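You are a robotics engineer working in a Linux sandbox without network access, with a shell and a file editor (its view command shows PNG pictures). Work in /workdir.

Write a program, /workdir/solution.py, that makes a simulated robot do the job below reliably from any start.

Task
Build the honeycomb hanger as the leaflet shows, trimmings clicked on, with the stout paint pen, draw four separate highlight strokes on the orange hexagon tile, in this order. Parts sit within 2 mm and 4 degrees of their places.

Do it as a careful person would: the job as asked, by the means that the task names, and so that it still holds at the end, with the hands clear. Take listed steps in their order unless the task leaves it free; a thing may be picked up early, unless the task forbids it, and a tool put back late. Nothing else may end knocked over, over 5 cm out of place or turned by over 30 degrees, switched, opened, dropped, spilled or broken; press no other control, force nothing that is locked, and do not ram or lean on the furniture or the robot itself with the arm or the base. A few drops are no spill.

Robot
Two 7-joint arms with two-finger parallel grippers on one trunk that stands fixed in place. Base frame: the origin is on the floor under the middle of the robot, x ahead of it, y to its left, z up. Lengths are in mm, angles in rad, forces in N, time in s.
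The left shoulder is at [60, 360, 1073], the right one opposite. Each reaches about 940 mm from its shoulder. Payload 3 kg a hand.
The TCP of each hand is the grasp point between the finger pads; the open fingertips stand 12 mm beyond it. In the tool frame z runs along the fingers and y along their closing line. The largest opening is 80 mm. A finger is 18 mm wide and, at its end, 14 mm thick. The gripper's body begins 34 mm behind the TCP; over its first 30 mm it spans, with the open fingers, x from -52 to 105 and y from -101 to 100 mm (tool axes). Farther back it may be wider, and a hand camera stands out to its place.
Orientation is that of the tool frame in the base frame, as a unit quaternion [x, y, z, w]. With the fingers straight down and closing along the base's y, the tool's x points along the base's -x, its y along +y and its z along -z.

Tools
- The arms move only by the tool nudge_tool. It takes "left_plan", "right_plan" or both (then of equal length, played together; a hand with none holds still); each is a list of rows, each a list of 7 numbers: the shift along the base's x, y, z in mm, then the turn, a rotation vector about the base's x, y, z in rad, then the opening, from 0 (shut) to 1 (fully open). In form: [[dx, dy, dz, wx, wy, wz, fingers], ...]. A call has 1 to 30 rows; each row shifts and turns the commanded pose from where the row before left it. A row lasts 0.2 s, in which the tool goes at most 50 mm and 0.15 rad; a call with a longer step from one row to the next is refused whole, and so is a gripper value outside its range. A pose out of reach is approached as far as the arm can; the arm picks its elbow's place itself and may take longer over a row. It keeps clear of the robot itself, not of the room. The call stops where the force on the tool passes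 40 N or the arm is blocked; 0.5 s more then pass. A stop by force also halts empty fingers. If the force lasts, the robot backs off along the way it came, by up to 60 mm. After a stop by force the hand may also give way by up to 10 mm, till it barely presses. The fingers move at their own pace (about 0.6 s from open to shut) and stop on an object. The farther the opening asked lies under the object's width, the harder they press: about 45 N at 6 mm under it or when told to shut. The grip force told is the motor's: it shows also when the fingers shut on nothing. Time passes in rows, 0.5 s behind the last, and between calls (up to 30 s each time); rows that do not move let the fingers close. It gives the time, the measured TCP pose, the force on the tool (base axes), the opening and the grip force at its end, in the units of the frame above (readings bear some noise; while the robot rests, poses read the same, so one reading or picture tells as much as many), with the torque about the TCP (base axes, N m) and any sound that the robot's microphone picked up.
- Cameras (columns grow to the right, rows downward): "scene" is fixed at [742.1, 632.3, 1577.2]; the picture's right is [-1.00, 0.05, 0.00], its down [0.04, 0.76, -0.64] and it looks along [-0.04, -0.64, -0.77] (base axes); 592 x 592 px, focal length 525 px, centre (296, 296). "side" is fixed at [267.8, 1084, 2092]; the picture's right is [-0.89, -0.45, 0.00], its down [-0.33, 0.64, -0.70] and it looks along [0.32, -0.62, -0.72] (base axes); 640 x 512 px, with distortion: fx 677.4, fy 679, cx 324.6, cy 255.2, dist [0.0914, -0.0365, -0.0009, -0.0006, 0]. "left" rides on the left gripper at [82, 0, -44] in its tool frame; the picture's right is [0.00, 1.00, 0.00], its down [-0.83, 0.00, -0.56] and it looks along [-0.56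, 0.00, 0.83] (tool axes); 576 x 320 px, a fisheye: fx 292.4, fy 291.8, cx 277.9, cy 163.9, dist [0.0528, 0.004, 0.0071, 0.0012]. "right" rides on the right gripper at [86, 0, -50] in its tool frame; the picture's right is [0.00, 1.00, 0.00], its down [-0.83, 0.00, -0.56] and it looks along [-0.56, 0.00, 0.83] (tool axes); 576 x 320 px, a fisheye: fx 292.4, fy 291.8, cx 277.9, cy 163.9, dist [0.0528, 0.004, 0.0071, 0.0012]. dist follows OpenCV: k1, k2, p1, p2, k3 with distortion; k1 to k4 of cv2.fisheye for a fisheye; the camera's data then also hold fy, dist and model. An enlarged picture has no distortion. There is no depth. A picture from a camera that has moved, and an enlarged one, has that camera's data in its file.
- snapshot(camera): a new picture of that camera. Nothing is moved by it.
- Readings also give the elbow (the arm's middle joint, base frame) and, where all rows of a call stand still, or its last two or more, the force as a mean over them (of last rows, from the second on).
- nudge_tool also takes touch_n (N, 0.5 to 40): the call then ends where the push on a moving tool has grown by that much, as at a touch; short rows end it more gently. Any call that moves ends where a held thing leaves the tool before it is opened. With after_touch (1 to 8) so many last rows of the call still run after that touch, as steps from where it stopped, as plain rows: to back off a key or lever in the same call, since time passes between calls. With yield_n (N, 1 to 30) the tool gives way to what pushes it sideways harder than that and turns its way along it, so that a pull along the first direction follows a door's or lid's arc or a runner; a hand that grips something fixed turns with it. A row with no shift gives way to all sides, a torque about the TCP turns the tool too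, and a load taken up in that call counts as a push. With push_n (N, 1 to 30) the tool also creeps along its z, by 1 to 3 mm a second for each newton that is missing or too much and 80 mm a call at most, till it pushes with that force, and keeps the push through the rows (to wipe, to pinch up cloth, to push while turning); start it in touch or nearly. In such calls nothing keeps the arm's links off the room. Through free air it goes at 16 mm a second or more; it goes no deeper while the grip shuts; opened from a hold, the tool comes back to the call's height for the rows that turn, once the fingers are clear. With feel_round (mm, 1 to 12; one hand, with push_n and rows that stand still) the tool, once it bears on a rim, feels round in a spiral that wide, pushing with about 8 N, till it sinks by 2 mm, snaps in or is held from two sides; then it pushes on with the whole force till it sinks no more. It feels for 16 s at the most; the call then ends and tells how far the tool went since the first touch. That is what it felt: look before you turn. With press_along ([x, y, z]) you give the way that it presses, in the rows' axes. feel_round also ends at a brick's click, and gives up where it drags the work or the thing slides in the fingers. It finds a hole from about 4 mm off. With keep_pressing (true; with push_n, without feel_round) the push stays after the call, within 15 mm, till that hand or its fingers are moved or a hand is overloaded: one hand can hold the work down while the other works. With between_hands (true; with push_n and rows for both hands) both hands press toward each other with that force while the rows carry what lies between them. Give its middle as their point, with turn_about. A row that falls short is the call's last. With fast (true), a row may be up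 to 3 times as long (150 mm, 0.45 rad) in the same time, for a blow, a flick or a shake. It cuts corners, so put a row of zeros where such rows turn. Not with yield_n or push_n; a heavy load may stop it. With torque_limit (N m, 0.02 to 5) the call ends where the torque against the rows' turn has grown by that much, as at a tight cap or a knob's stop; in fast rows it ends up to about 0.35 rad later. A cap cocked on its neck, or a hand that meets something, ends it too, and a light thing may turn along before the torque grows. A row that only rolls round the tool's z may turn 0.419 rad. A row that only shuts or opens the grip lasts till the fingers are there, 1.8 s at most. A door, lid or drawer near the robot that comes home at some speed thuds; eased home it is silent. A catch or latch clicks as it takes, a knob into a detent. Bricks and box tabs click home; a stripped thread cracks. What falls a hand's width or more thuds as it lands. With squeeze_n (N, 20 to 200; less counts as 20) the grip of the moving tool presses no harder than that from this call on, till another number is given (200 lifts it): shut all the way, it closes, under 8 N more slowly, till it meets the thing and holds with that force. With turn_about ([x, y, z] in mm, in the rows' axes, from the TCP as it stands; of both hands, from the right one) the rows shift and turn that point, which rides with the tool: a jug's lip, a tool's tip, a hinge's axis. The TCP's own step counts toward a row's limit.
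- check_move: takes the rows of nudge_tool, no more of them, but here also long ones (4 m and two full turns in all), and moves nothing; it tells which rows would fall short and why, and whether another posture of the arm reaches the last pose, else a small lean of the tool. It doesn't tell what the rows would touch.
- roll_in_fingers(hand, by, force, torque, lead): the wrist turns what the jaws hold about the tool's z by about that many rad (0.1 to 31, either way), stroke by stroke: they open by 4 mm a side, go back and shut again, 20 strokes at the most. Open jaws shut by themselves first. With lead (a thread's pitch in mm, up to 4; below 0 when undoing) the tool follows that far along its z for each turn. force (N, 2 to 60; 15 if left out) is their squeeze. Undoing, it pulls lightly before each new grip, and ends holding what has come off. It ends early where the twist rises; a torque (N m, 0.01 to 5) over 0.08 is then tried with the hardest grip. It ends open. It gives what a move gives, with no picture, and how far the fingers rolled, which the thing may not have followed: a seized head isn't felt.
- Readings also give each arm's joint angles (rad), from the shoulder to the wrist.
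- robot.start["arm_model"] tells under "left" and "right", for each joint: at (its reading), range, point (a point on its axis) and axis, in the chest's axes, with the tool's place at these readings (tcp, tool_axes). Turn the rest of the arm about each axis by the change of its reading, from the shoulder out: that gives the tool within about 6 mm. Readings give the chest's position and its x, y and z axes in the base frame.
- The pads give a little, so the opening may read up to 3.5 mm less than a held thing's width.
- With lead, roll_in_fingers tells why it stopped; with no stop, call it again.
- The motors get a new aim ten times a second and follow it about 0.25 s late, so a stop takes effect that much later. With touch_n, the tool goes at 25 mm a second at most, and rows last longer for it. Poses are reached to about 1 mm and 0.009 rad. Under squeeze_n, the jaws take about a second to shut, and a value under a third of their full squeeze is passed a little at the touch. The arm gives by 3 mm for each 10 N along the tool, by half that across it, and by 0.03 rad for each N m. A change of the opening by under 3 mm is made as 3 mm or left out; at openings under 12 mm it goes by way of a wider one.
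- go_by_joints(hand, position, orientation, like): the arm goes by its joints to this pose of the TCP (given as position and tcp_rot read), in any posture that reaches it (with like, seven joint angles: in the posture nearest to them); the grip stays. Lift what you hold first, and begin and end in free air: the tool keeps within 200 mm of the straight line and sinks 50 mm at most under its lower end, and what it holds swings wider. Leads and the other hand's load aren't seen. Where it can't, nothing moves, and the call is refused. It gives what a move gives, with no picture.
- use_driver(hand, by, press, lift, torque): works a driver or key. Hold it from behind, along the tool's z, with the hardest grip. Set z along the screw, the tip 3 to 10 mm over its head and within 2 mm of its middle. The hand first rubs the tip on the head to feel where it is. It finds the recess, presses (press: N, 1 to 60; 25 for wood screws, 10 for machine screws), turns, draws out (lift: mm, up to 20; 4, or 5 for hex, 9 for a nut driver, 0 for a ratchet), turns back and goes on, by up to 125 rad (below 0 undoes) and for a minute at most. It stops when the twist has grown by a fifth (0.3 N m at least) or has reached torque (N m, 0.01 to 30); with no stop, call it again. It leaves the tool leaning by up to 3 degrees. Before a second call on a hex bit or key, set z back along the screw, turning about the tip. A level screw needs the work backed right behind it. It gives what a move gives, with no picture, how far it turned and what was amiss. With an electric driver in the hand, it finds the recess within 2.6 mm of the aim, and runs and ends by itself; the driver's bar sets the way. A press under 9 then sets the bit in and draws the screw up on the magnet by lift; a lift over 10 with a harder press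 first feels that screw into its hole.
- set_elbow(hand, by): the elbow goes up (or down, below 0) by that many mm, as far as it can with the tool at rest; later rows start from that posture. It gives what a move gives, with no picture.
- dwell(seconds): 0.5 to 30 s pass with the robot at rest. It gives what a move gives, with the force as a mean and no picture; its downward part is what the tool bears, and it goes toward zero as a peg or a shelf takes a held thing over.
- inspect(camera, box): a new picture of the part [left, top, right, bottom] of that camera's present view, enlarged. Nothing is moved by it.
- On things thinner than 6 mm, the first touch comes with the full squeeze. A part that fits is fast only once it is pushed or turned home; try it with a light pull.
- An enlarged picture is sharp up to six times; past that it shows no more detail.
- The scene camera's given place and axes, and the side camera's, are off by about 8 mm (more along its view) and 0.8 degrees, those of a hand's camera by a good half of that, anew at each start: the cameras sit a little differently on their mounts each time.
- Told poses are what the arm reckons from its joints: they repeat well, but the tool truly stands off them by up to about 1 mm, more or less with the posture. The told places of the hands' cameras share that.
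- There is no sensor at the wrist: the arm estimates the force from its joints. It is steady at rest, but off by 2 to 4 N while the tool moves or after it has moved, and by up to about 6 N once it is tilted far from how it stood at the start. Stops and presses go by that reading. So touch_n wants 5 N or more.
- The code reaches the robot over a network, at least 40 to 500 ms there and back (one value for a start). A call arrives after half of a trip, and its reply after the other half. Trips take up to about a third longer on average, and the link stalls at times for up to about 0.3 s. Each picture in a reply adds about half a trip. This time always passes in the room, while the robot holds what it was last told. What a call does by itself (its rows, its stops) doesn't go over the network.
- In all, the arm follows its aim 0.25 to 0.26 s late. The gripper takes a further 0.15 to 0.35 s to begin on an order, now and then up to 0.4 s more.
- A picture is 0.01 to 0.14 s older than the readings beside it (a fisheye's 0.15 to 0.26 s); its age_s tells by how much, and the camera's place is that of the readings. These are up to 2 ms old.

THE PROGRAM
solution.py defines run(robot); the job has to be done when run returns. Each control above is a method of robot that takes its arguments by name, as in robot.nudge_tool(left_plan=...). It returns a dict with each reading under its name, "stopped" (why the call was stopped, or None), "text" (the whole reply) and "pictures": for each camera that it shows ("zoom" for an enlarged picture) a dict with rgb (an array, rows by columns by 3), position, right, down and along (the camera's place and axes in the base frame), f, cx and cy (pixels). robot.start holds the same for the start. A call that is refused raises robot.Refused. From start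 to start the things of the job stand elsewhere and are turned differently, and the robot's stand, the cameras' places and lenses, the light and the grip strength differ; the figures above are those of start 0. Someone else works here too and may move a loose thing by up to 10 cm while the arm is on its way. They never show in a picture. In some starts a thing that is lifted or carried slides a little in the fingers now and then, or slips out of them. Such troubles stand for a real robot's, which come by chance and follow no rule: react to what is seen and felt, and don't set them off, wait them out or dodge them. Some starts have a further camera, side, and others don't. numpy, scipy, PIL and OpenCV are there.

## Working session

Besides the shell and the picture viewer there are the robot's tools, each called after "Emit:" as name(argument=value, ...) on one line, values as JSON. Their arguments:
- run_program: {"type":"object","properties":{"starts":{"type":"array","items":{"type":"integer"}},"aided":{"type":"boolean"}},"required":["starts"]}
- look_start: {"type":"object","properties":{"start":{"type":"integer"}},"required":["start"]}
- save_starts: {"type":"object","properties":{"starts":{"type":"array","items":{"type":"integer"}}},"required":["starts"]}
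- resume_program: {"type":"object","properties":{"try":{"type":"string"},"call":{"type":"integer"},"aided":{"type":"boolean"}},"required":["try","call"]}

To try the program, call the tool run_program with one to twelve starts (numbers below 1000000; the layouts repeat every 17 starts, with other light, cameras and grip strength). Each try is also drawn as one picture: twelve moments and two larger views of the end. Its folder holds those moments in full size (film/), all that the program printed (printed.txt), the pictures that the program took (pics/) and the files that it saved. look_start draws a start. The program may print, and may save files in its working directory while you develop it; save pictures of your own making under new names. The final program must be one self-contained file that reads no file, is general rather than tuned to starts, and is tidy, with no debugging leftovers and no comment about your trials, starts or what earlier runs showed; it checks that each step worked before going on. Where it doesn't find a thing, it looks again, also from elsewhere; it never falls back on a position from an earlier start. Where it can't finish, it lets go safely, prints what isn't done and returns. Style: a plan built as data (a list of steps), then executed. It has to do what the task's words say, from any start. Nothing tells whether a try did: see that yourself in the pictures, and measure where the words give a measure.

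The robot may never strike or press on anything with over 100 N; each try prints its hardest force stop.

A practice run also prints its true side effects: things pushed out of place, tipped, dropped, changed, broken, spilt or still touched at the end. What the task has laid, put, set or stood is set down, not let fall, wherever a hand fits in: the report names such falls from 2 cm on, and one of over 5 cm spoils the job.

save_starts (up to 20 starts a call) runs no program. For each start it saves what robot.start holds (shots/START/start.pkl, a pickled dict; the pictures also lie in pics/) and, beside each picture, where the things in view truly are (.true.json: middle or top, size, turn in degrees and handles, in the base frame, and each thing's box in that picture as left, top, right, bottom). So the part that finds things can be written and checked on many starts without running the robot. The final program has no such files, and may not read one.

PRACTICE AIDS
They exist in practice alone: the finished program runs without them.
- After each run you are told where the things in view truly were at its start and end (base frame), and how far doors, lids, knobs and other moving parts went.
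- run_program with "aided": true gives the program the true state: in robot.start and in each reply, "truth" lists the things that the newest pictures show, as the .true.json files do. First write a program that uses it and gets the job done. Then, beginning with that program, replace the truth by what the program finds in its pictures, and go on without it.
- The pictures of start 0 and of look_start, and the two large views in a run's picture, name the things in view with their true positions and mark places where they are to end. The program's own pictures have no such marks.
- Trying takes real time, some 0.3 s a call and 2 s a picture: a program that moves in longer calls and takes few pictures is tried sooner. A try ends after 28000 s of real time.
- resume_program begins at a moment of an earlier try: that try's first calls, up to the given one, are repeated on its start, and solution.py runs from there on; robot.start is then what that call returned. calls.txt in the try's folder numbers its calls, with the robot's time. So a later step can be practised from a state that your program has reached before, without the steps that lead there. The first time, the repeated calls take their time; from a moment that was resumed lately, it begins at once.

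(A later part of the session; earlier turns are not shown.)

```bash
cd /workdir && cat dev/p4_hand.py; cat dev/p6_scout.py
```

```text
# --------------------------------------------------------------------------- the hands

FINGERS_DOWN = np.diag([-1.0, 1, -1, 1])


def tool_pose(stance):
    """A stance is (x, y, z, heading, tilt): the hand's camera faces along the heading, the fingers
    close across it, and a positive tilt points them that way."""
    return pose(*stance[:4]) @ twist([0, 0, 0, 0, -stance[4], 0]) @ FINGERS_DOWN


def stance_of(T):
    heading = np.arctan2(-T[0, 1], T[1, 1])
    return np.r_[T[:3, 3], heading, np.arctan2(T[:2, 2] @ unit(heading), -T[2, 2])]


def raised(stance, by):
    return stance + [0, 0, by, 0, 0]


def at_height(stance, z):
    return np.r_[stance[:2], z, stance[3:]]


def between(stances, step, turn):
    """The way through these stances in steps of that length and turn at the most."""
    for start, goal in zip(stances, stances[1:]):
        count = int(max(norm(goal[:3] - start[:3]) / step, norm(goal[3:] - start[3:]) / turn)) + 1
        yield from start + np.outer(np.arange(1, count + 1) / count, goal - start)


def finger_shape(gap):
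    pad = box([-9.5, 9.5], [gap / 2 - 1, gap / 2 + 14], [-10, 12])
    root = np.vstack([box([-10, 10], [gap / 2 + 3, gap / 2 + 16], [-8]), box([-12, 12], [gap / 2, gap / 2 + 28], [-36])])
    body = box([-32, 32], [-101, 101], [-34, -100])
    return Shape(hiders=[part * [1, side, 1] for part in (pad, root) for side in (1, -1)] + [body])


def pad_edges(gap):
    """The edges of the dark finger pads that the hand's camera sees."""
    edges = np.array([[(7.1, 2, 10.8), (7.1, 9, 10.8)], [(8.6, 9.5, 9.8), (8.8, 9.5, -4.5)],
                      [(9, 8.1, -6), (-7, 8.1, -6)], [(-8.2, 7, -5.9), (-8.2, 2, -5.9)]]) + [0, gap / 2, 0]
    return np.vstack([edges, edges * [1, -1, 1]])


@functools.lru_cache
def hand_balls(gap):
    """Balls (x, y, z, radius) that fill the hand with some room to spare, in the tool's axes."""
    finger = np.vstack([box([-9, 0, 9], [0, 7, 14], [FINGERTIP]), box([-9, 9], [17], [-6]),
                        box([-12, 12], [28], [-33])]) + [0, gap / 2, 0]
    underside = np.vstack([box([-22, 0, 22], np.linspace(-91, 91, 10), [-47]), box([-42], [-20, 0, 20], [-47]),
                           box([45, 70, 95], [-14, 14], [-47])])
    sized = [(finger, 0), (finger * [1, -1, 1], 0), (underside, 16), (box([0], [-66, 66], [-80]), 42),
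             (box([0, 80], [0], [-85]), 42), (box([0], [0], [-130, -180, -230]), 62)]
    return np.vstack([np.c_[points, np.full(len(points), radius)] for points, radius in sized])


def camera_pose(picture):
    T = np.eye(4)
    T[:3, :3] = Rotation.from_matrix(np.c_[picture["right"], picture["down"], picture["along"]]).as_matrix()
    T[:3, 3] = picture["position"]
    return T


class Hand:
    """One arm with its gripper and camera.  It keeps track of the pose that it was last told."""

    def __init__(self, robot, side):
        self.robot, self.side = robot, side
        self.sign = 1 if side == "left" else -1
        start = robot.start
        self.shoulder = np.add(start["chest position"], start["arm_model"][side]["point"][0] @ np.array(start["chest axes"]))
        self.clicks = 0
        self.read(start)
        self.aim = self.tool
        self.stance = self.wound(stance_of(self.tool))
        self.opening = min(1.0, self.gap / FULL_GAP + 0.01)
        self.lens = start["pictures"][side]
        self.mount = inv(self.tool) @ camera_pose(self.lens)
        self.correction, self.calibrated = np.eye(4), False
        self.settled = True

    def read(self, reply):
        self.tool = np.eye(4)
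        self.tool[:3, :3] = Rotation.from_quat(reply[self.side + "_tcp_rot"]).as_matrix()
        self.tool[:3, 3] = reply[self.side + "_position"]
        self.gap = reply[self.side + "_finger_gap"]
        self.force = np.array(reply[self.side + "_force"])
        self.stopped = reply["stopped"]
        self.clicks += any(sound in str(reply.get("heard")) for sound in ("snap", "click"))

    # ----- reach

    def bearing(self, point):
        return np.arctan2(point[1] - self.shoulder[1], point[0] - self.shoulder[0])

    def wrist_turn(self, stance):
        """How far the last joint stands from the middle of its range."""
        return wrap(stance[3] - self.bearing(stance) + self.sign * 45 * DEG)

    def wound(self, stance):
        """The same stance, its heading counted the way the wrist can turn."""
        return np.r_[stance[:3], self.bearing(stance) - self.sign * 45 * DEG + self.wrist_turn(stance), stance[4]]

    def wrist(self, stance):
        axis = np.r_[np.sin(stance[4]) * unit(stance[3]), -np.cos(stance[4])]
        knuckle = stance[:3] - 207 * axis
        inward = np.cross(axis, np.cross(self.shoulder - knuckle, axis))
        return knuckle + 88 * inward / norm(inward)

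    def strain(self, stance):
        """How near a stance comes to the straight arm or to the end of the wrist's turn, which are at 1."""
        return max((norm(self.wrist(stance) - self.shoulder) - 519) / 200, abs(self.wrist_turn(stance)) / (158 * DEG))

    def balls(self, stance, gap):
        """The hand and the forearm as (x, y, lowest z, radius)."""
        balls, wrist = hand_balls(gap), self.wrist(stance)
        forearm = wrist + np.outer(np.linspace(0, 0.35, 6), self.shoulder - wrist)
        balls = np.vstack([np.c_[apply(tool_pose(stance), balls[:, :3]), balls[:, 3]], np.c_[forearm, np.full(6, 65)]])
        balls[:, 2] -= balls[:, 3]
        return balls

    # ----- moving

    def play(self, rows, **how):
        self.read(self.robot.nudge_tool(**{self.side + "_plan": rows}, **how))

    def move(self, *stances, gap=None, step=40.0, rest=0, **how):
        """Goes through the stances.  Tells whether it got to the last one without a stop."""
        way = [self.stance, *map(self.wound, stances)]
        if gap is not None:
            self.opening = float(np.clip(gap / FULL_GAP, 0, 1))
        poses = [self.aim] + [tool_pose(stance) for stance in between(way, step, 0.13)]
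        rows = [[*(T[:3, 3] - last[:3, 3]), *Rotation.from_matrix((T @ inv(last))[:3, :3]).as_rotvec(), self.opening]
                for last, T in zip(poses, poses[1:] + rest * poses[-1:])]
        for k in range(0, len(rows), 30):
            self.play(np.array(rows[k:k + 30]).tolist(), **how)
            if self.stopped:
                break
        self.settled = rest >= 3 and not self.stopped
        self.stance, self.aim = way[-1], poses[-1]
        miss = inv(self.aim) @ self.tool
        on_course = norm(miss[:3, 3]) < 3 and np.trace(miss) > 4 - 0.025 ** 2
        if self.stopped or "touch_n" not in how and (rest or not on_course):
            self.aim, self.stance = self.tool, self.wound(stance_of(self.tool))
        return on_course and not self.stopped

    def rest(self, rows=3, **how):
        self.play(rows * [[0, 0, 0, 0, 0, 0, self.opening]], **how)
        self.settled = True

    def settle_grip(self):
        """Waits till the fingers have stopped moving."""
        for _ in range(6):
            before = self.gap
            self.rest()
            if abs(self.gap - before) < 0.25:
                break

    def grip(self, gap, **how):
        self.opening = float(np.clip(gap / FULL_GAP, 0, 1))
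        self.rest(5, **how)

    # ----- looking

    def camera(self):
        return self.tool @ self.mount @ self.correction

    def fisheye_pixels(self, points):
        q = apply(inv(self.camera()), points)
        angle = np.arctan2(norm(q[:, :2]), q[:, 2])
        bent = angle * (1 + sum(k * angle ** (2 * n + 2) for n, k in enumerate(self.lens["dist"])))
        return [self.lens["cx"], self.lens["cy"]] + self.lens["f"] * q[:, :2] * (bent / (norm(q[:, :2]) + 1e-9))[:, None]

    def look(self, points=None):
        """A picture that just holds these points, or a wide one."""
        if not self.settled:
            self.rest()
        size = np.array(self.lens["rgb"].shape[1::-1])
        middle, half = size / 2, np.array([200.0, 160.0])
        if points is not None:
            at = self.fisheye_pixels(np.asarray(points))
            middle = np.clip((at.min(0) + at.max(0)) / 2, 20, size - 20)
            half = np.clip(np.max(at.max(0) - at.min(0)) / 2, 40, 200) * np.ones(2)
            half[1] = min(half[1], middle[1], size[1] - middle[1])
        corners = np.r_[np.maximum(middle - half, 0), np.minimum(middle + half, size)]
        picture = self.robot.inspect(camera=self.side, box=[int(c) for c in corners])["pictures"]["zoom"]
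        return View(picture, self.tool, self.camera(), [(finger_shape(self.gap), self.tool)])


# --------------------------------------------------------------------------- getting about and finding things

TABLE_GUESS = 740.0
HOVER, TRAVEL, OVERVIEW = 65.0, 175.0, 350.0    # heights above a grip, and two above the table
CONVINCING = 0.6                                # the share of a thing's edges that a sighting needs
# Places (x, y, heading) from which the left hand views the table; the right hand's are mirrored.
LOOKOUTS = [(620, 150, 0), (620, 430, 0)]
MORE_LOOKOUTS = [(560, 290, 0), (700, 420, -50), (700, 60, 40), (720, 260, 0), (640, 60, -60), (640, 400, 50)]


class Scout:
    """Moves the empty hands about, and keeps the bench up to date with what their cameras see."""

    def __init__(self, robot):
        self.robot = robot
        self.hands = [Hand(robot, side) for side in ("left", "right")]
        self.bench = Bench(TABLE_GUESS)
        self.planner = Planner(self.hands, self.bench)
        self.load = None
        self.fallen = set()     # the things that may have tipped over

    # ----- getting about

    def follow(self, hand, *stances, **how):
        """Goes through the stances; a miss in free air is made up for once."""
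        if not (hand.move(*stances, **how) or not hand.stopped and hand.move(stances[-1], **how)):
            self.bench.shunned.append(hand.wound(stances[-1]))
            raise Trouble(f"the {hand.side} hand did not get there ({hand.stopped or 'out of reach'})")

    def way(self, hand, goal, gap):
        """Stances that lead an empty hand to the goal over the tops of all things."""
        top = self.bench.height + TRAVEL
        if self.bench.leaflet is None:
            return [at_height(hand.stance, max(top, hand.stance[2])), goal]
        return self.planner.route(hand, hand.stance, goal, [top, top + 80], gap)

    def park(self, hand):
        spot = np.array([450, hand.sign * 400, self.bench.height + 310, 0, 0])
        if norm(hand.stance[:3] - spot[:3]) > 20:
            self.follow(hand, *self.way(hand, spot, hand.gap))

    def travel(self, hand, goal, gap):
        for other in self.hands:
            if other is not hand:
                self.park(other)
        way = self.way(hand, goal, max(gap, hand.gap))
        if norm(way[0][:3] - hand.stance[:3]) > 1:
            self.follow(hand, way[0])
        self.follow(hand, *way[1:], gap=None if self.load else gap, rest=3)

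    # ----- seeing

    def calibrate(self, hand):
        """Finds how the camera truly sits on the hand from where it sees the open fingers."""
        view = hand.look(apply(hand.tool, box([-15, 15], [-65, 65], [-20, 20])))
        view.hiders = []
        pads = Shape(lines=apply(inv(hand.mount), pad_edges(hand.gap)), step=0.5)
        found = Sighting(view.camera)
        for shift, turn in ((14, 0.001), (3, 0.005)):
            found = locate(view, pads, [found.pose], np.repeat([8, turn], 3), (shift,) * 3)
        if found.quality < CONVINCING:
            raise Trouble(f"the {hand.side} camera does not show the fingers")
        hand.correction = inv(found.pose) @ view.camera
        hand.calibrated = True

    def picture(self, hand, name, guess, shift, turn=0.0):
        """A picture that holds a thing within that shift and turn of a guess."""
        kind = KINDS[name]
        hull = apply(guess, kind.hull if turn < 0.6 else lathe([(kind.radius, 0), (kind.radius, kind.height)]))
        return hand.look(np.vstack([hull + step for step in box([-shift, shift], [-shift, shift], [0])]))

    def fit(self, hand, name, guess, shift, turn, doubt=(1.5, 0.012), view=None):
        """Looks for a thing within that shift and turn of a guess; doubt is that of its height and of its lean."""
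        kind = KINDS[name]
        turn = min(turn, kind.period / 2)
        view = view or self.picture(hand, name, guess, shift, turn)
        near = {**self.bench.at, **({self.load.name: self.load.pose()} if self.load else {})}
        others = [(KINDS[other].shape, T) for other, T in near.items()
                  if other != name and norm(T[:2, 3] - guess[:2, 3]) < 220]
        doubts = np.array([shift, shift, doubt[0], doubt[1], doubt[1], 0.1 if kind.period else 0.001])
        shape = self.load.shape() if self.load and self.load.name == name else kind.shape
        return locate(view, shape, [guess], doubts, (shift, shift, doubt[0] * (doubt[0] > 2)), turn, others)

    def note(self, name, found, least=CONVINCING):
        """Takes a sighting as the thing's pose if it is good enough, and tells whether it is."""
        upright = lean_of(found.pose) < 5 * DEG
        if found.quality < least or not (upright or KINDS[name].tumbles):
            return False
        self.bench.put(name, levelled(found.pose) if upright and name != "pen" else found.pose)
        if name == "frame":
            self.bench.height = found.pose[2, 3]
        return True

    def ground(self, hand, name):
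        """Slides a fallen thing along the line of sight onto the table, unless it may lie on others."""
        T, kind = self.bench.at[name], KINDS[name]
        sight_line = kind.middle(T) - hand.camera()[:3, 3]
        above = apply(T, kind.shape.points)[:, 2].min() - self.bench.height
        if above < 0 or not self.bench.in_the_way(self.bench.footprint(name) * [1, 1, 0, 1] + [0, 0, self.bench.height, 0], {name}, 0):
            self.bench.put(name, pose(*-above * sight_line / sight_line[2]) @ T)

    def sight(self, hand, name, shift, turn, guess=None, view=None):
        """Notes where a thing is; tells whether it was seen near the guess."""
        guess = self.bench.at[name] if guess is None else guess
        doubt = (8, 0.15) if name in self.fallen else (1.5, 0.04 if name == "pen" else 0.012)
        seen = self.note(name, self.fit(hand, name, guess, shift, turn, doubt, view))
        if seen and name in self.fallen:
            self.ground(hand, name)
        return seen

    def sight_fallen(self, hand, name, point):
        """Looks for a thing in any attitude on the line of sight through a point."""
        kind, eye = KINDS[name], hand.camera()[:3, 3]
        middle = point + (eye - point) * (self.bench.height + 13 - point[2]) / (eye[2] - point[2])
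        shift = 20 + kind.height / 8
        view = hand.look(middle + ring(max(kind.radius, kind.height / 2) + shift, 0))
        guesses = [pose(*middle) @ attitude @ pose(z=-kind.height / 2) for attitude in kind.tumbles]
        doubt = np.array([15, 15, 15, 0.2, 0.2, 0.2 if kind.period else 0.001])
        others = [(KINDS[other].shape, T) for other, T in self.bench.at.items() if other in ("stand", "pen") and other != name]
        best = Sighting(guesses[0])
        for choice in (guesses[:1], guesses):
            if best.quality < 0.82:
                found = locate(view, kind.shape, choice, doubt, (shift, shift, 0), kind.period / 2, others, tries=24)
                best = max(best, refine(view, kind.shape, found.pose, found.pose, doubt, others), key=lambda s: s.quality)
        seen = self.note(name, best, 0.66)
        if seen:
            self.ground(hand, name)
        return seen

    def overlook(self, hand, lookout):
        x, y, heading = lookout
        stance = np.array([x, hand.sign * y, self.bench.height + OVERVIEW, hand.sign * heading * DEG, 0])
        self.travel(hand, stance, FULL_GAP)
        if not hand.calibrated:
            self.calibrate(hand)
        return Chart(hand.look(), self.bench.height)

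    def pick_out(self, hand, chart, names):
        """Notes those of the named things that the chart shows and a closer look bears out."""
        for name in [name for name in MARKS if name in names and name != "pen"]:
            point, score = chart.spot(name, self.bench.covered())
            kind, guess = KINDS[name], pose(*point)
            whole = chart.view.shows(apply(guess, ring(0.7 * kind.radius, 0))).all()
            if score > 0.4 and whole and self.sight(hand, name, 12 + 0.3 * kind.radius, np.pi, guess):
                if name == "stand" and "pen" not in {*self.bench.at, *self.fallen} and not self.load:
                    if not self.sight(hand, "pen", 8, 0, self.bench.at[name] @ pose(z=PEN_FOOT)):
                        self.bench.forget(name)

    def pick_out_fallen(self, hand, chart, name, near):
        """Tries the likeliest places at which the chart shows the colours of a thing that fell."""
        tried = [(*T[:2, 3], 0.7 * KINDS[other].radius) for other, T in self.bench.at.items() if other in PEGS]
        for _ in range(3):
            point, score = chart.spot(name, tried, near)
            if score < 0.1 or self.sight_fallen(hand, name, point):
                return
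            tried.append((*point[:2], 25))

    def survey(self):
        charts = []
        for hand, lookout in itertools.product(self.hands, LOOKOUTS):
            charts.append(self.overlook(hand, lookout))
            self.pick_out(hand, charts[-1], set(KINDS) - set(self.bench.at))
        self.bench.lay_out(charts)
        self.search(set(KINDS) - {"pen"} - set(self.bench.at))

    def search(self, names):
        """Looks from one place after another till the named things are found again."""
        last = {name: KINDS[name].middle(self.bench.at[name]) for name in names if name in self.bench.at}
        self.bench.forget(*(rider for name in names for rider in self.bench.group(name)))
        for lookouts in (LOOKOUTS, MORE_LOOKOUTS):
            places = [(hand, lookout) for hand in ([self.load.hand] if self.load else self.hands) for lookout in lookouts]
            places.sort(key=lambda p: min((abs(at[1] - p[0].sign * p[1][1]) for at in last.values()), default=0))
            for hand, lookout in places:
                missing = set(names) - set(self.bench.at)
                if missing:
                    chart = self.overlook(hand, lookout)
                    self.pick_out(hand, chart, missing - self.fallen)
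                    for name in missing & self.fallen:
                        self.pick_out_fallen(hand, chart, name, last.get(name, hand.tool[:3, 3]))
        missing = set(names) - set(self.bench.at)
        if missing:
            raise Trouble("not found: " + ", ".join(KINDS[name].title for name in sorted(missing)))
```

```bash
cd /workdir && cat dev/p5_bench.py
```

```text
# --------------------------------------------------------------------------- the table and what is on it

ROOM = 2.5                      # the least distance that a finger or a load keeps from a thing
COSY, EASY, FARTHEST = 0.78, 0.88, 0.965    # the strain allowed where there is a choice, for fine work, and at all
LEAFLET_LEAN = 0.6


class Bench:
    """What is known of the table: its height and outline, the leaflet, and the poses of the things."""

    def __init__(self, height):
        self.height = height
        self.outline = self.sides = self.leaflet = None
        self.at, self.mounted = {}, set()
        self.shunned = []
        self.tabulated = None

    def lay_out(self, charts):
        """Takes the table's outline and the leaflet's lower edge from the charts."""
        bare = np.vstack([chart.points[::3, ::3][chart.bare[::3, ::3]] for chart in charts])[:, :2]
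        rows = np.unique(bare[:, 0] // 20, return_inverse=True)[1]
        self.sides = [np.median(end(bare[:, 1], rows, np.arange(rows.max() + 1))) for end in (ndimage.minimum, ndimage.maximum)]
        self.outline = ConvexHull(bare[(bare[:, 1] > self.sides[0]) & (bare[:, 1] < self.sides[1])]).equations
        paper = np.vstack([chart.points[chart.paper] for chart in charts])
        if len(paper) < 500:
            raise Trouble("the leaflet is not in view")
        y, column = np.unique(paper[:, 1] // 6 * 6 + 3, return_inverse=True)
        x = ndimage.minimum(paper[:, 0], column, np.arange(len(y)))
        lines = [(slope, offset) for slope in np.arange(-0.6, 0.61, 0.02) for offset in (x - slope * y)[::3]]
        slope, offset = max(lines, key=lambda line: np.sum(abs(x - line[0] * y - line[1]) < 5))
        foot = y[abs(x - slope * y - offset) < 9]
        middle = (foot.min() + foot.max()) / 2
        self.leaflet = (pose(offset + slope * middle, middle, self.height, -np.arctan(slope)),
                        np.ptp(foot) / 2 * np.hypot(1, slope))

    def askew(self, name, T=None):
        """Whether a thing lies tipped or on top of others, as after a fall."""
        T = self.at[name] if T is None else T
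        if name == "pen":
            return lean_of(T) > 10 * DEG
        return name not in self.mounted and (lean_of(T) > 5 * DEG or name in SEATS and T[2, 3] > self.height + 4)

    def group(self, name):
        """The thing and all that moves with it."""
        riders = {"frame": self.mounted, "stand": {"pen"}}.get(name, set())
        return {name} | {rider for rider in riders if rider in self.at and not self.askew(rider)}

    def put(self, name, T):
        if name == "frame":
            self.at.update({part: T @ SEATS[part] for part in self.mounted})
        if name == "stand" and name in self.at and "pen" in self.group(name):
            self.at["pen"] = T @ inv(self.at["stand"]) @ self.at["pen"]
        self.at[name], self.tabulated = T, None

    def fasten(self, name):
        self.mounted = self.mounted | {name}
        self.put(name, self.seat(name))

    def unfasten(self, name):
        self.mounted = self.mounted - {name}

    def forget(self, *names):
        self.at, self.tabulated = {name: T for name, T in self.at.items() if name not in names}, None

    def supposing(self, name, T):
        other = copy.copy(self)
        other.at = dict(self.at)
        other.put(name, T)
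        return other

    def seat(self, name):
        return self.at["frame"] @ SEATS[name]

    def footprint(self, name):
        """A thing with its riders as (x, y, lowest z, radius)."""
        return np.vstack([KINDS[n].discs(self.at[n])[:, :4] for n in self.group(name)])

    def covered(self):
        """The discs (x, y, radius) of the table on which things stand."""
        return np.vstack([self.footprint(name) for name in self.at] + [np.zeros((0, 4))])[:, [0, 1, 3]]

    def on_table(self, balls):
        return np.all(balls[:, :2] @ self.outline[:, :2].T + self.outline[:, 2] + balls[:, 3:] < 0)

    def distances(self, balls, skip=()):
        """How far the balls keep from each thing that reaches up to them, from the leaflet and the room."""
        if self.tabulated is None:
            self.tabulated = {name: KINDS[name].discs(T) for name, T in self.at.items()}
        found = {}
        for name, discs in self.tabulated.items():
            low = balls[balls[:, 2] < discs[:, 4].max() + 1]
            if name not in skip and len(low):
                apart = cdist(low[:, :2], discs[:, :2]) - low[:, 3:] - discs[:, 3]
                found[name] = np.where(low[:, 2:3] < discs[:, 4] + 1, apart, np.inf).min()
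        foot, half_width = self.leaflet
        behind, along, above = apply(inv(foot), balls[:, :3]).T
        found["leaflet"] = np.min(np.maximum(LEAFLET_LEAN * above - behind, abs(along) - half_width) - balls[:, 3]) - 8
        inside = np.minimum(balls[:, 1] - self.sides[0], self.sides[1] - balls[:, 1]) - balls[:, 3] + 35
        found["room"] = np.min(inside[above < 280], initial=np.inf)
        if balls[:, 2].min() < self.height - 3:
            found["table"] = 0.0
        return found

    def in_the_way(self, balls, skip=(), room=ROOM):
        return {name for name, distance in self.distances(balls, skip).items() if distance < room}


class Hold(NamedTuple):
    """A grip that a hand can take, with what it costs and what is in its way."""

    cost: float
    hand: Hand
    grip: Grip
    stance: np.ndarray
    blockers: set


class Move(NamedTuple):
    """A thing is to be taken like this and shifted to the goal, lifted by that much."""

    name: str
    hold: Hold
    goal: np.ndarray
    lift: float


class Planner:
    """Chooses hands, grips, places and ways for the things as they stand on a bench."""

    TILTS = {"frame": (0, 12, 20), "stand": (0, 15, 30, 42), "pen": (0, 15, 30, 42), "part": (0, 12, 20, -12, -22, -30, -37, -44)}

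    def __init__(self, hands, bench):
        self.hands, self.bench = hands, bench

    def supposing(self, name, T):
        return Planner(self.hands, self.bench.supposing(name, T))

    def holds(self, name, choice, T=None, strain=FARTHEST):
        """The grips of that choice that a hand reaches, the best first."""
        T, holds = self.bench.at[name] if T is None else T, []
        for hand, grip in itertools.product(self.hands, choice):
            stance = hand.wound(grip.stance(T))
            if hand.strain(stance) < strain:
                apart = self.bench.distances(hand.balls(stance, grip.gap()), self.bench.group(name))
                failures = sum(norm((stance - failed) * [1, 1, 0, 40, 40]) < 12 for failed in self.bench.shunned)
                cost = (300 * max(0, hand.strain(stance) - 0.7) + 8 * abs(hand.wrist_turn(stance))
                        + 3 * max(0, 15 - min(apart.values())) + 90 * abs(grip.tilt - grip.pitch(T))
                        + 100 * grip.rough + 150 * failures)
                holds.append(Hold(cost, hand, grip, stance, {n for n in apart if apart[n] < ROOM}))
        return sorted(holds, key=lambda hold: hold.cost)

    def handles(self, name):
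        """The holds by which a thing can be shifted."""
        kind, T, tilts = KINDS[name], self.bench.at[name], self.TILTS.get(name, self.TILTS["part"])
        choice = frame_handles(self.bench.mounted) if name == "frame" else kind.handles
        if self.bench.askew(name):
            rises = [(grip, abs(grip.across(T)[2])) for grip in kind.pinches]
            choice = [grip for grip, rise in rises if rise < 0.3 and grip.tips + rise * grip.width / 2 < kind.height - 3.5]
            tilts = self.TILTS["part"]
        choice = [grip._replace(tilt=tilt * DEG) for grip in choice for tilt in tilts]
        return self.holds(name, [grip for grip in choice if grip.rough or abs(grip.tilt - grip.pitch(T)) < 100 * DEG])

    def placings(self, name):
        """The free holds on a part just over its seat."""
        return [hold for hold in self.holds(name, KINDS[name].grips, self.bench.seat(name) @ pose(z=2), EASY) if not hold.blockers]

    def mounting(self, name, strain=0.94):
        """The best pair of holds to take a part and put it on its seat in one go, or None."""
        period, placings = KINDS[name].period, [] if self.bench.askew(name) else self.placings(name)
        pairs = [(pick, place) for pick in self.holds(name, KINDS[name].grips, strain=strain) if not pick.blockers
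                 for place in placings if place.hand is pick.hand
                 and (not period or abs(wrap(pick.grip.heading - place.grip.heading, period)) < 0.01)]
        return min(pairs, key=lambda p: p[0].cost + p[1].cost + 12 * abs(p[0].stance[3] - p[1].stance[3]), default=None)

    def sweep(self, hand, stances, gap, load=None):
        """The balls of the hand and those of its load (name, pose in the hand) along a way; None if out of reach."""
        way = [stances[0], *between(stances, 14, 0.14)]
        if max(hand.strain(stance) for stance in way) > FARTHEST + 0.01:
            return None
        carried = [self.bench.supposing(load[0], tool_pose(s) @ load[1]).footprint(load[0]) for s in way] if load else []
        return np.vstack([hand.balls(stance, gap) for stance in way]), np.vstack(carried + [np.zeros((0, 4))])

    def route(self, hand, start, goal, heights, gap, load=None):
        """Stances from start to goal: up to one of the heights, across, if need be by a detour, and down.

        A load stays over the table and goes round other things rather than over them.
        """
        start, goal = hand.wound(start), hand.wound(goal)
        vias = [(start[:2] + goal[:2]) / 2, *box(range(480, 840, 30), hand.sign * np.arange(-180, 520, 35), [0])[:, :2]]
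        radius, things = KINDS[load[0]].radius if load else 0, self.bench.covered()

        def toll(a, b):
            over = (cdist(np.linspace(a, b, 25), things[:, :2]) - things[:, 2]).min(1) < radius + 8 if load else 0
            return norm(b - a) * (1 + 6 * np.mean(over))

        vias = [via for via in vias if not load or self.bench.on_table(np.r_[via, 0, radius + 25][None])]
        vias.sort(key=lambda via: toll(start[:2], via) + toll(via, goal[:2]))
        for height, via in itertools.product(heights, vias[:40:1 if load else 2] + vias[40:200:8]):
            up, over = (at_height(s, max(height, s[2])) for s in (start, goal))
            share = (norm(via - up[:2]) + 1) / (norm(via - up[:2]) + norm(via - over[:2]) + 2)
            way = [up, hand.wound(np.r_[via, (up + share * (over - up))[2:]]), over]
            swept = self.sweep(hand, way, gap, load)
            if swept and not self.bench.in_the_way(np.vstack(swept)):
                return way + [goal]
        raise Trouble("no free way for the hand")

    def shifting(self, name, hold, goal, lift):
        """What is in the way of a straight shift of a thing, and the balls that it sweeps."""
        ends = [hold.stance, hold.hand.wound(hold.grip.landing(self.bench.at[name], goal))]
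        stances = [at_height(end, max(ends[0][2], ends[1][2]) + lift) for end in ends]
        swept = self.sweep(hold.hand, stances, hold.grip.gap(), (name, inv(tool_pose(hold.stance)) @ self.bench.at[name]))
        if not swept or not self.bench.on_table(swept[1] * [1, 1, 1, 0.5]):
            return {"reach"}, None
        swept = np.vstack([swept[0], swept[1] + [0, 0, 0, 4], *(hold.hand.balls(end, hold.grip.gap()) for end in ends)])
        return self.bench.in_the_way(swept, self.bench.group(name)), swept

    def goals(self, name, xs, ys, turns, per_turn):
        """Poses at rest on a grid, each with how far the thing would have to go."""
        T, at_rest = self.bench.at[name], PEN_LYING if name == "pen" else np.eye(4)
        here = KINDS[name].middle(T)[:2]
        return sorted(((norm(here - (x, y)) + per_turn * abs(turn), pose(x, y, self.bench.height, yaw_of(T) + turn) @ at_rest)
                       for x, y, turn in box(xs, ys, np.array(turns) * DEG)), key=lambda goal: goal[0])

    def shift_to(self, name, goals, suits=lambda goal: True):
        """A move that takes a thing to the first of these goals that is free and suits, or None."""
        T, askew = self.bench.at[name], self.bench.askew(name)
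        holds = [hold for hold in self.handles(name) if not hold.blockers]
        for goal in goals if holds else ():
            there = self.bench.supposing(name, goal)
            footprint = there.footprint(name)
            if there.in_the_way(footprint, there.group(name), 18) or not there.on_table(footprint + [0, 0, 0, 15]):
                continue
            able = [hold for hold in holds[:60] if hold.hand.strain(hold.grip.landing(T, goal)) < FARTHEST][:8]
            if able and suits(goal):
                for lift, hold in itertools.product((32, 48) if askew else (0, 30), able):
                    barred = lift and not askew and (hold.grip.rough or name == "stand")
                    if not (barred or self.shifting(name, hold, goal, lift)[0]):
                        return Move(name, hold, goal, lift)
        return None

    def handy(self, name):
        """Whether a hand can take a thing firmly and with ease."""
        if self.bench.askew(name):
            return name == "pen" and self.standing_up(COSY) is not None
        return any(not hold.blockers for hold in self.holds(name, KINDS[name].grips, strain=COSY))

    def shift_aside(self, name, balls=None, frame=None, ready=True):
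        """A move that takes a thing clear of the balls, to where it is handy or even ready for mounting."""
        final = self if frame is None else self.supposing("frame", frame)

        def suits(goal):
            there = final.supposing(name, goal)
            if balls is not None and there.bench.in_the_way(balls, room=15) & there.bench.group(name):
                return False
            return there.mounting(name, COSY) is not None if ready and name in SEATS else there.handy(name)

        goals = [T for _, T in self.goals(name, range(560, 860, 25), range(-500, 501, 25), (0, -45, 45, -90, 90), 50)]
        if name == "stand":
            # Dragged by its pen, the stand turns till a corner leads; along its diagonals it keeps its turn.
            T = self.bench.at[name]
            goals = [T @ pose(*far * unit((corner + aside) * DEG))
                     for far in range(40, 300, 20) for aside in (0, -12, 12) for corner in range(45, 360, 90)]
        near = [T for T in goals if any(norm(T[:2, 3] - hand.shoulder[:2]) < 780 for hand in self.hands)]
        return self.shift_to(name, near[:900], suits)

    def way_for(self, name):
        """The next move towards getting a part mounted that can't be mounted from where it lies."""
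        move = self.shift_aside(name) or (None if self.handy(name) else self.shift_aside(name, ready=False))
        loose = set(self.bench.at) - self.bench.group("frame") - {name}
        blocked = [(hold.cost + 200 * len(movers) + 200 * ("stand" in movers), hold, movers)
                   for hold in self.handles(name) if hold.blockers and hold.blockers <= loose
                   for movers in [sorted({"stand" if n == "pen" else n for n in hold.blockers})]]
        for _, hold, movers in sorted(blocked, key=lambda entry: entry[0])[:4]:
            if move is None:
                inward = np.r_[70 * unit(hold.hand.bearing(hold.stance)), 0, 0, 0]
                balls = np.vstack([hold.hand.balls(hold.stance - share * inward, hold.grip.gap()) for share in (0, 1, 2)])
                move = self.shift_aside(movers[0], balls) or self.shift_aside(movers[0], balls, ready=False)
        return move

    def stowing(self, hand, tilt, strain=FARTHEST):
        """The best hold on the pen in its stand for a hand that is tilted against it by that much, or None."""
        choice = [grip._replace(tilt=tilt) for grip in KINDS["pen"].grips]
        holds = [hold for hold in self.holds("pen", choice, self.bench.at["stand"] @ pose(z=PEN_FOOT), strain)
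                 if hold.hand is hand and not hold.blockers]
        return min(holds, key=lambda hold: hold.cost + 70 * tilt * -np.cos(hold.stance[3] - hand.bearing(hold.stance)), default=None)

    def standing_up(self, strain=EASY):
        """The best hold on the fallen pen with which it can be stood in its stand, or None."""
        for hold in self.handles("pen"):
            tilt = hold.grip.tilt - hold.grip.pitch(self.bench.at["pen"])
            fits = hold.grip.tips == PEN_TIPS and -71 * DEG < tilt < 56 * DEG and hold.hand.strain(hold.stance) < strain
            if fits and not hold.blockers and self.stowing(hold.hand, tilt):
                return hold
        return None

    def drawing(self):
        """The best pair of holds to take the pen and to draw with it on the orange tile, or None."""
        stowed = self.supposing("pen", self.bench.at["stand"] @ pose(z=PEN_FOOT)) if self.bench.askew("pen") else self
        picks = {(hold.hand, hold.grip.tilt): hold for hold in stowed.handles("pen")[::-1] if not hold.blockers}
        choice = [Grip(side * 90 * DEG, 2 * PEN_RADIUS, PEN_TIPS, tilt=tilt * DEG)
                  for side in (1, -1) for tilt in self.TILTS["pen"]]
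        pairs = [(picks[hold.hand, hold.grip.tilt], hold)
                 for hold in self.holds("pen", choice, self.bench.seat("orange") @ pose(0, -8, TILE_HEIGHT), 0.92)
                 if (hold.hand, hold.grip.tilt) in picks and not hold.blockers]
        return min(pairs, key=lambda pair: pair[0].cost + pair[1].cost, default=None)

    def workable(self):
        """Whether all the work that is left can be done with the frame where it is."""
        left = set(SEATS) - self.bench.mounted
        return all(self.placings(name) for name in left) and self.drawing() is not None

    def frame_move(self):
        """The next move towards a frame that the hands can work on; None if they can."""
        bench, loose = self.bench, set(SEATS) - self.bench.mounted

        def handovers(F):
            count = 0
            for name in loose:
                away = [(norm((F @ SEATS[name])[:2, 3] - hand.shoulder[:2]), norm(bench.at[name][:2, 3] - hand.shoulder[:2]))
                        for hand in self.hands]
                count += min((1 * (part > 785) + 1 * (part > 880) for seat, part in away if seat < 768), default=99)
            return count

        goals = self.goals("frame", range(620, 800, 15), range(-160, 161, 20), (0, -12, 12, -25, 25, -50, 50, -75, 75), 200)
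        goals = sorted(((cost + 40 + 120 * handovers(F), F) for cost, F in goals), key=lambda goal: goal[0])
        best = (120 * handovers(bench.at["frame"]) if self.workable() else 3000, None)
        holds = [hold for hold in self.handles("frame") if hold.blockers <= loose]
        for cost, F in goals:
            if cost >= best[0]:
                break
            there = self.supposing("frame", F)
            footprint = there.bench.footprint("frame")
            crowding = there.bench.in_the_way(footprint, bench.group("frame"), 14)
            if cost + 170 * len(crowding) >= best[0] or not crowding <= loose or not bench.on_table(footprint):
                continue
            there.bench.forget(*crowding)
            for hold in holds[:10] if there.workable() else ():
                blockers, swept = self.shifting("frame", hold, F, 0)
                total = cost + 0.3 * hold.cost + 170 * len(blockers | crowding)
                if blockers <= loose and total < best[0]:
                    best = (total, Move("frame", hold, F, 0), sorted(blockers | crowding), np.vstack([swept, footprint]))
        if best[0] >= 3000:
            raise Trouble("there is no place for the frame that the hands reach")
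        if best[1] is None or not best[2]:
            return best[1]
        moves = (self.shift_aside(name, best[3], best[1].goal, ready) for ready in (True, False) for name in best[2])
        move = next((move for move in moves if move), None)
        if move is None:
            raise Trouble("the frame's way can't be cleared")
        return move
```

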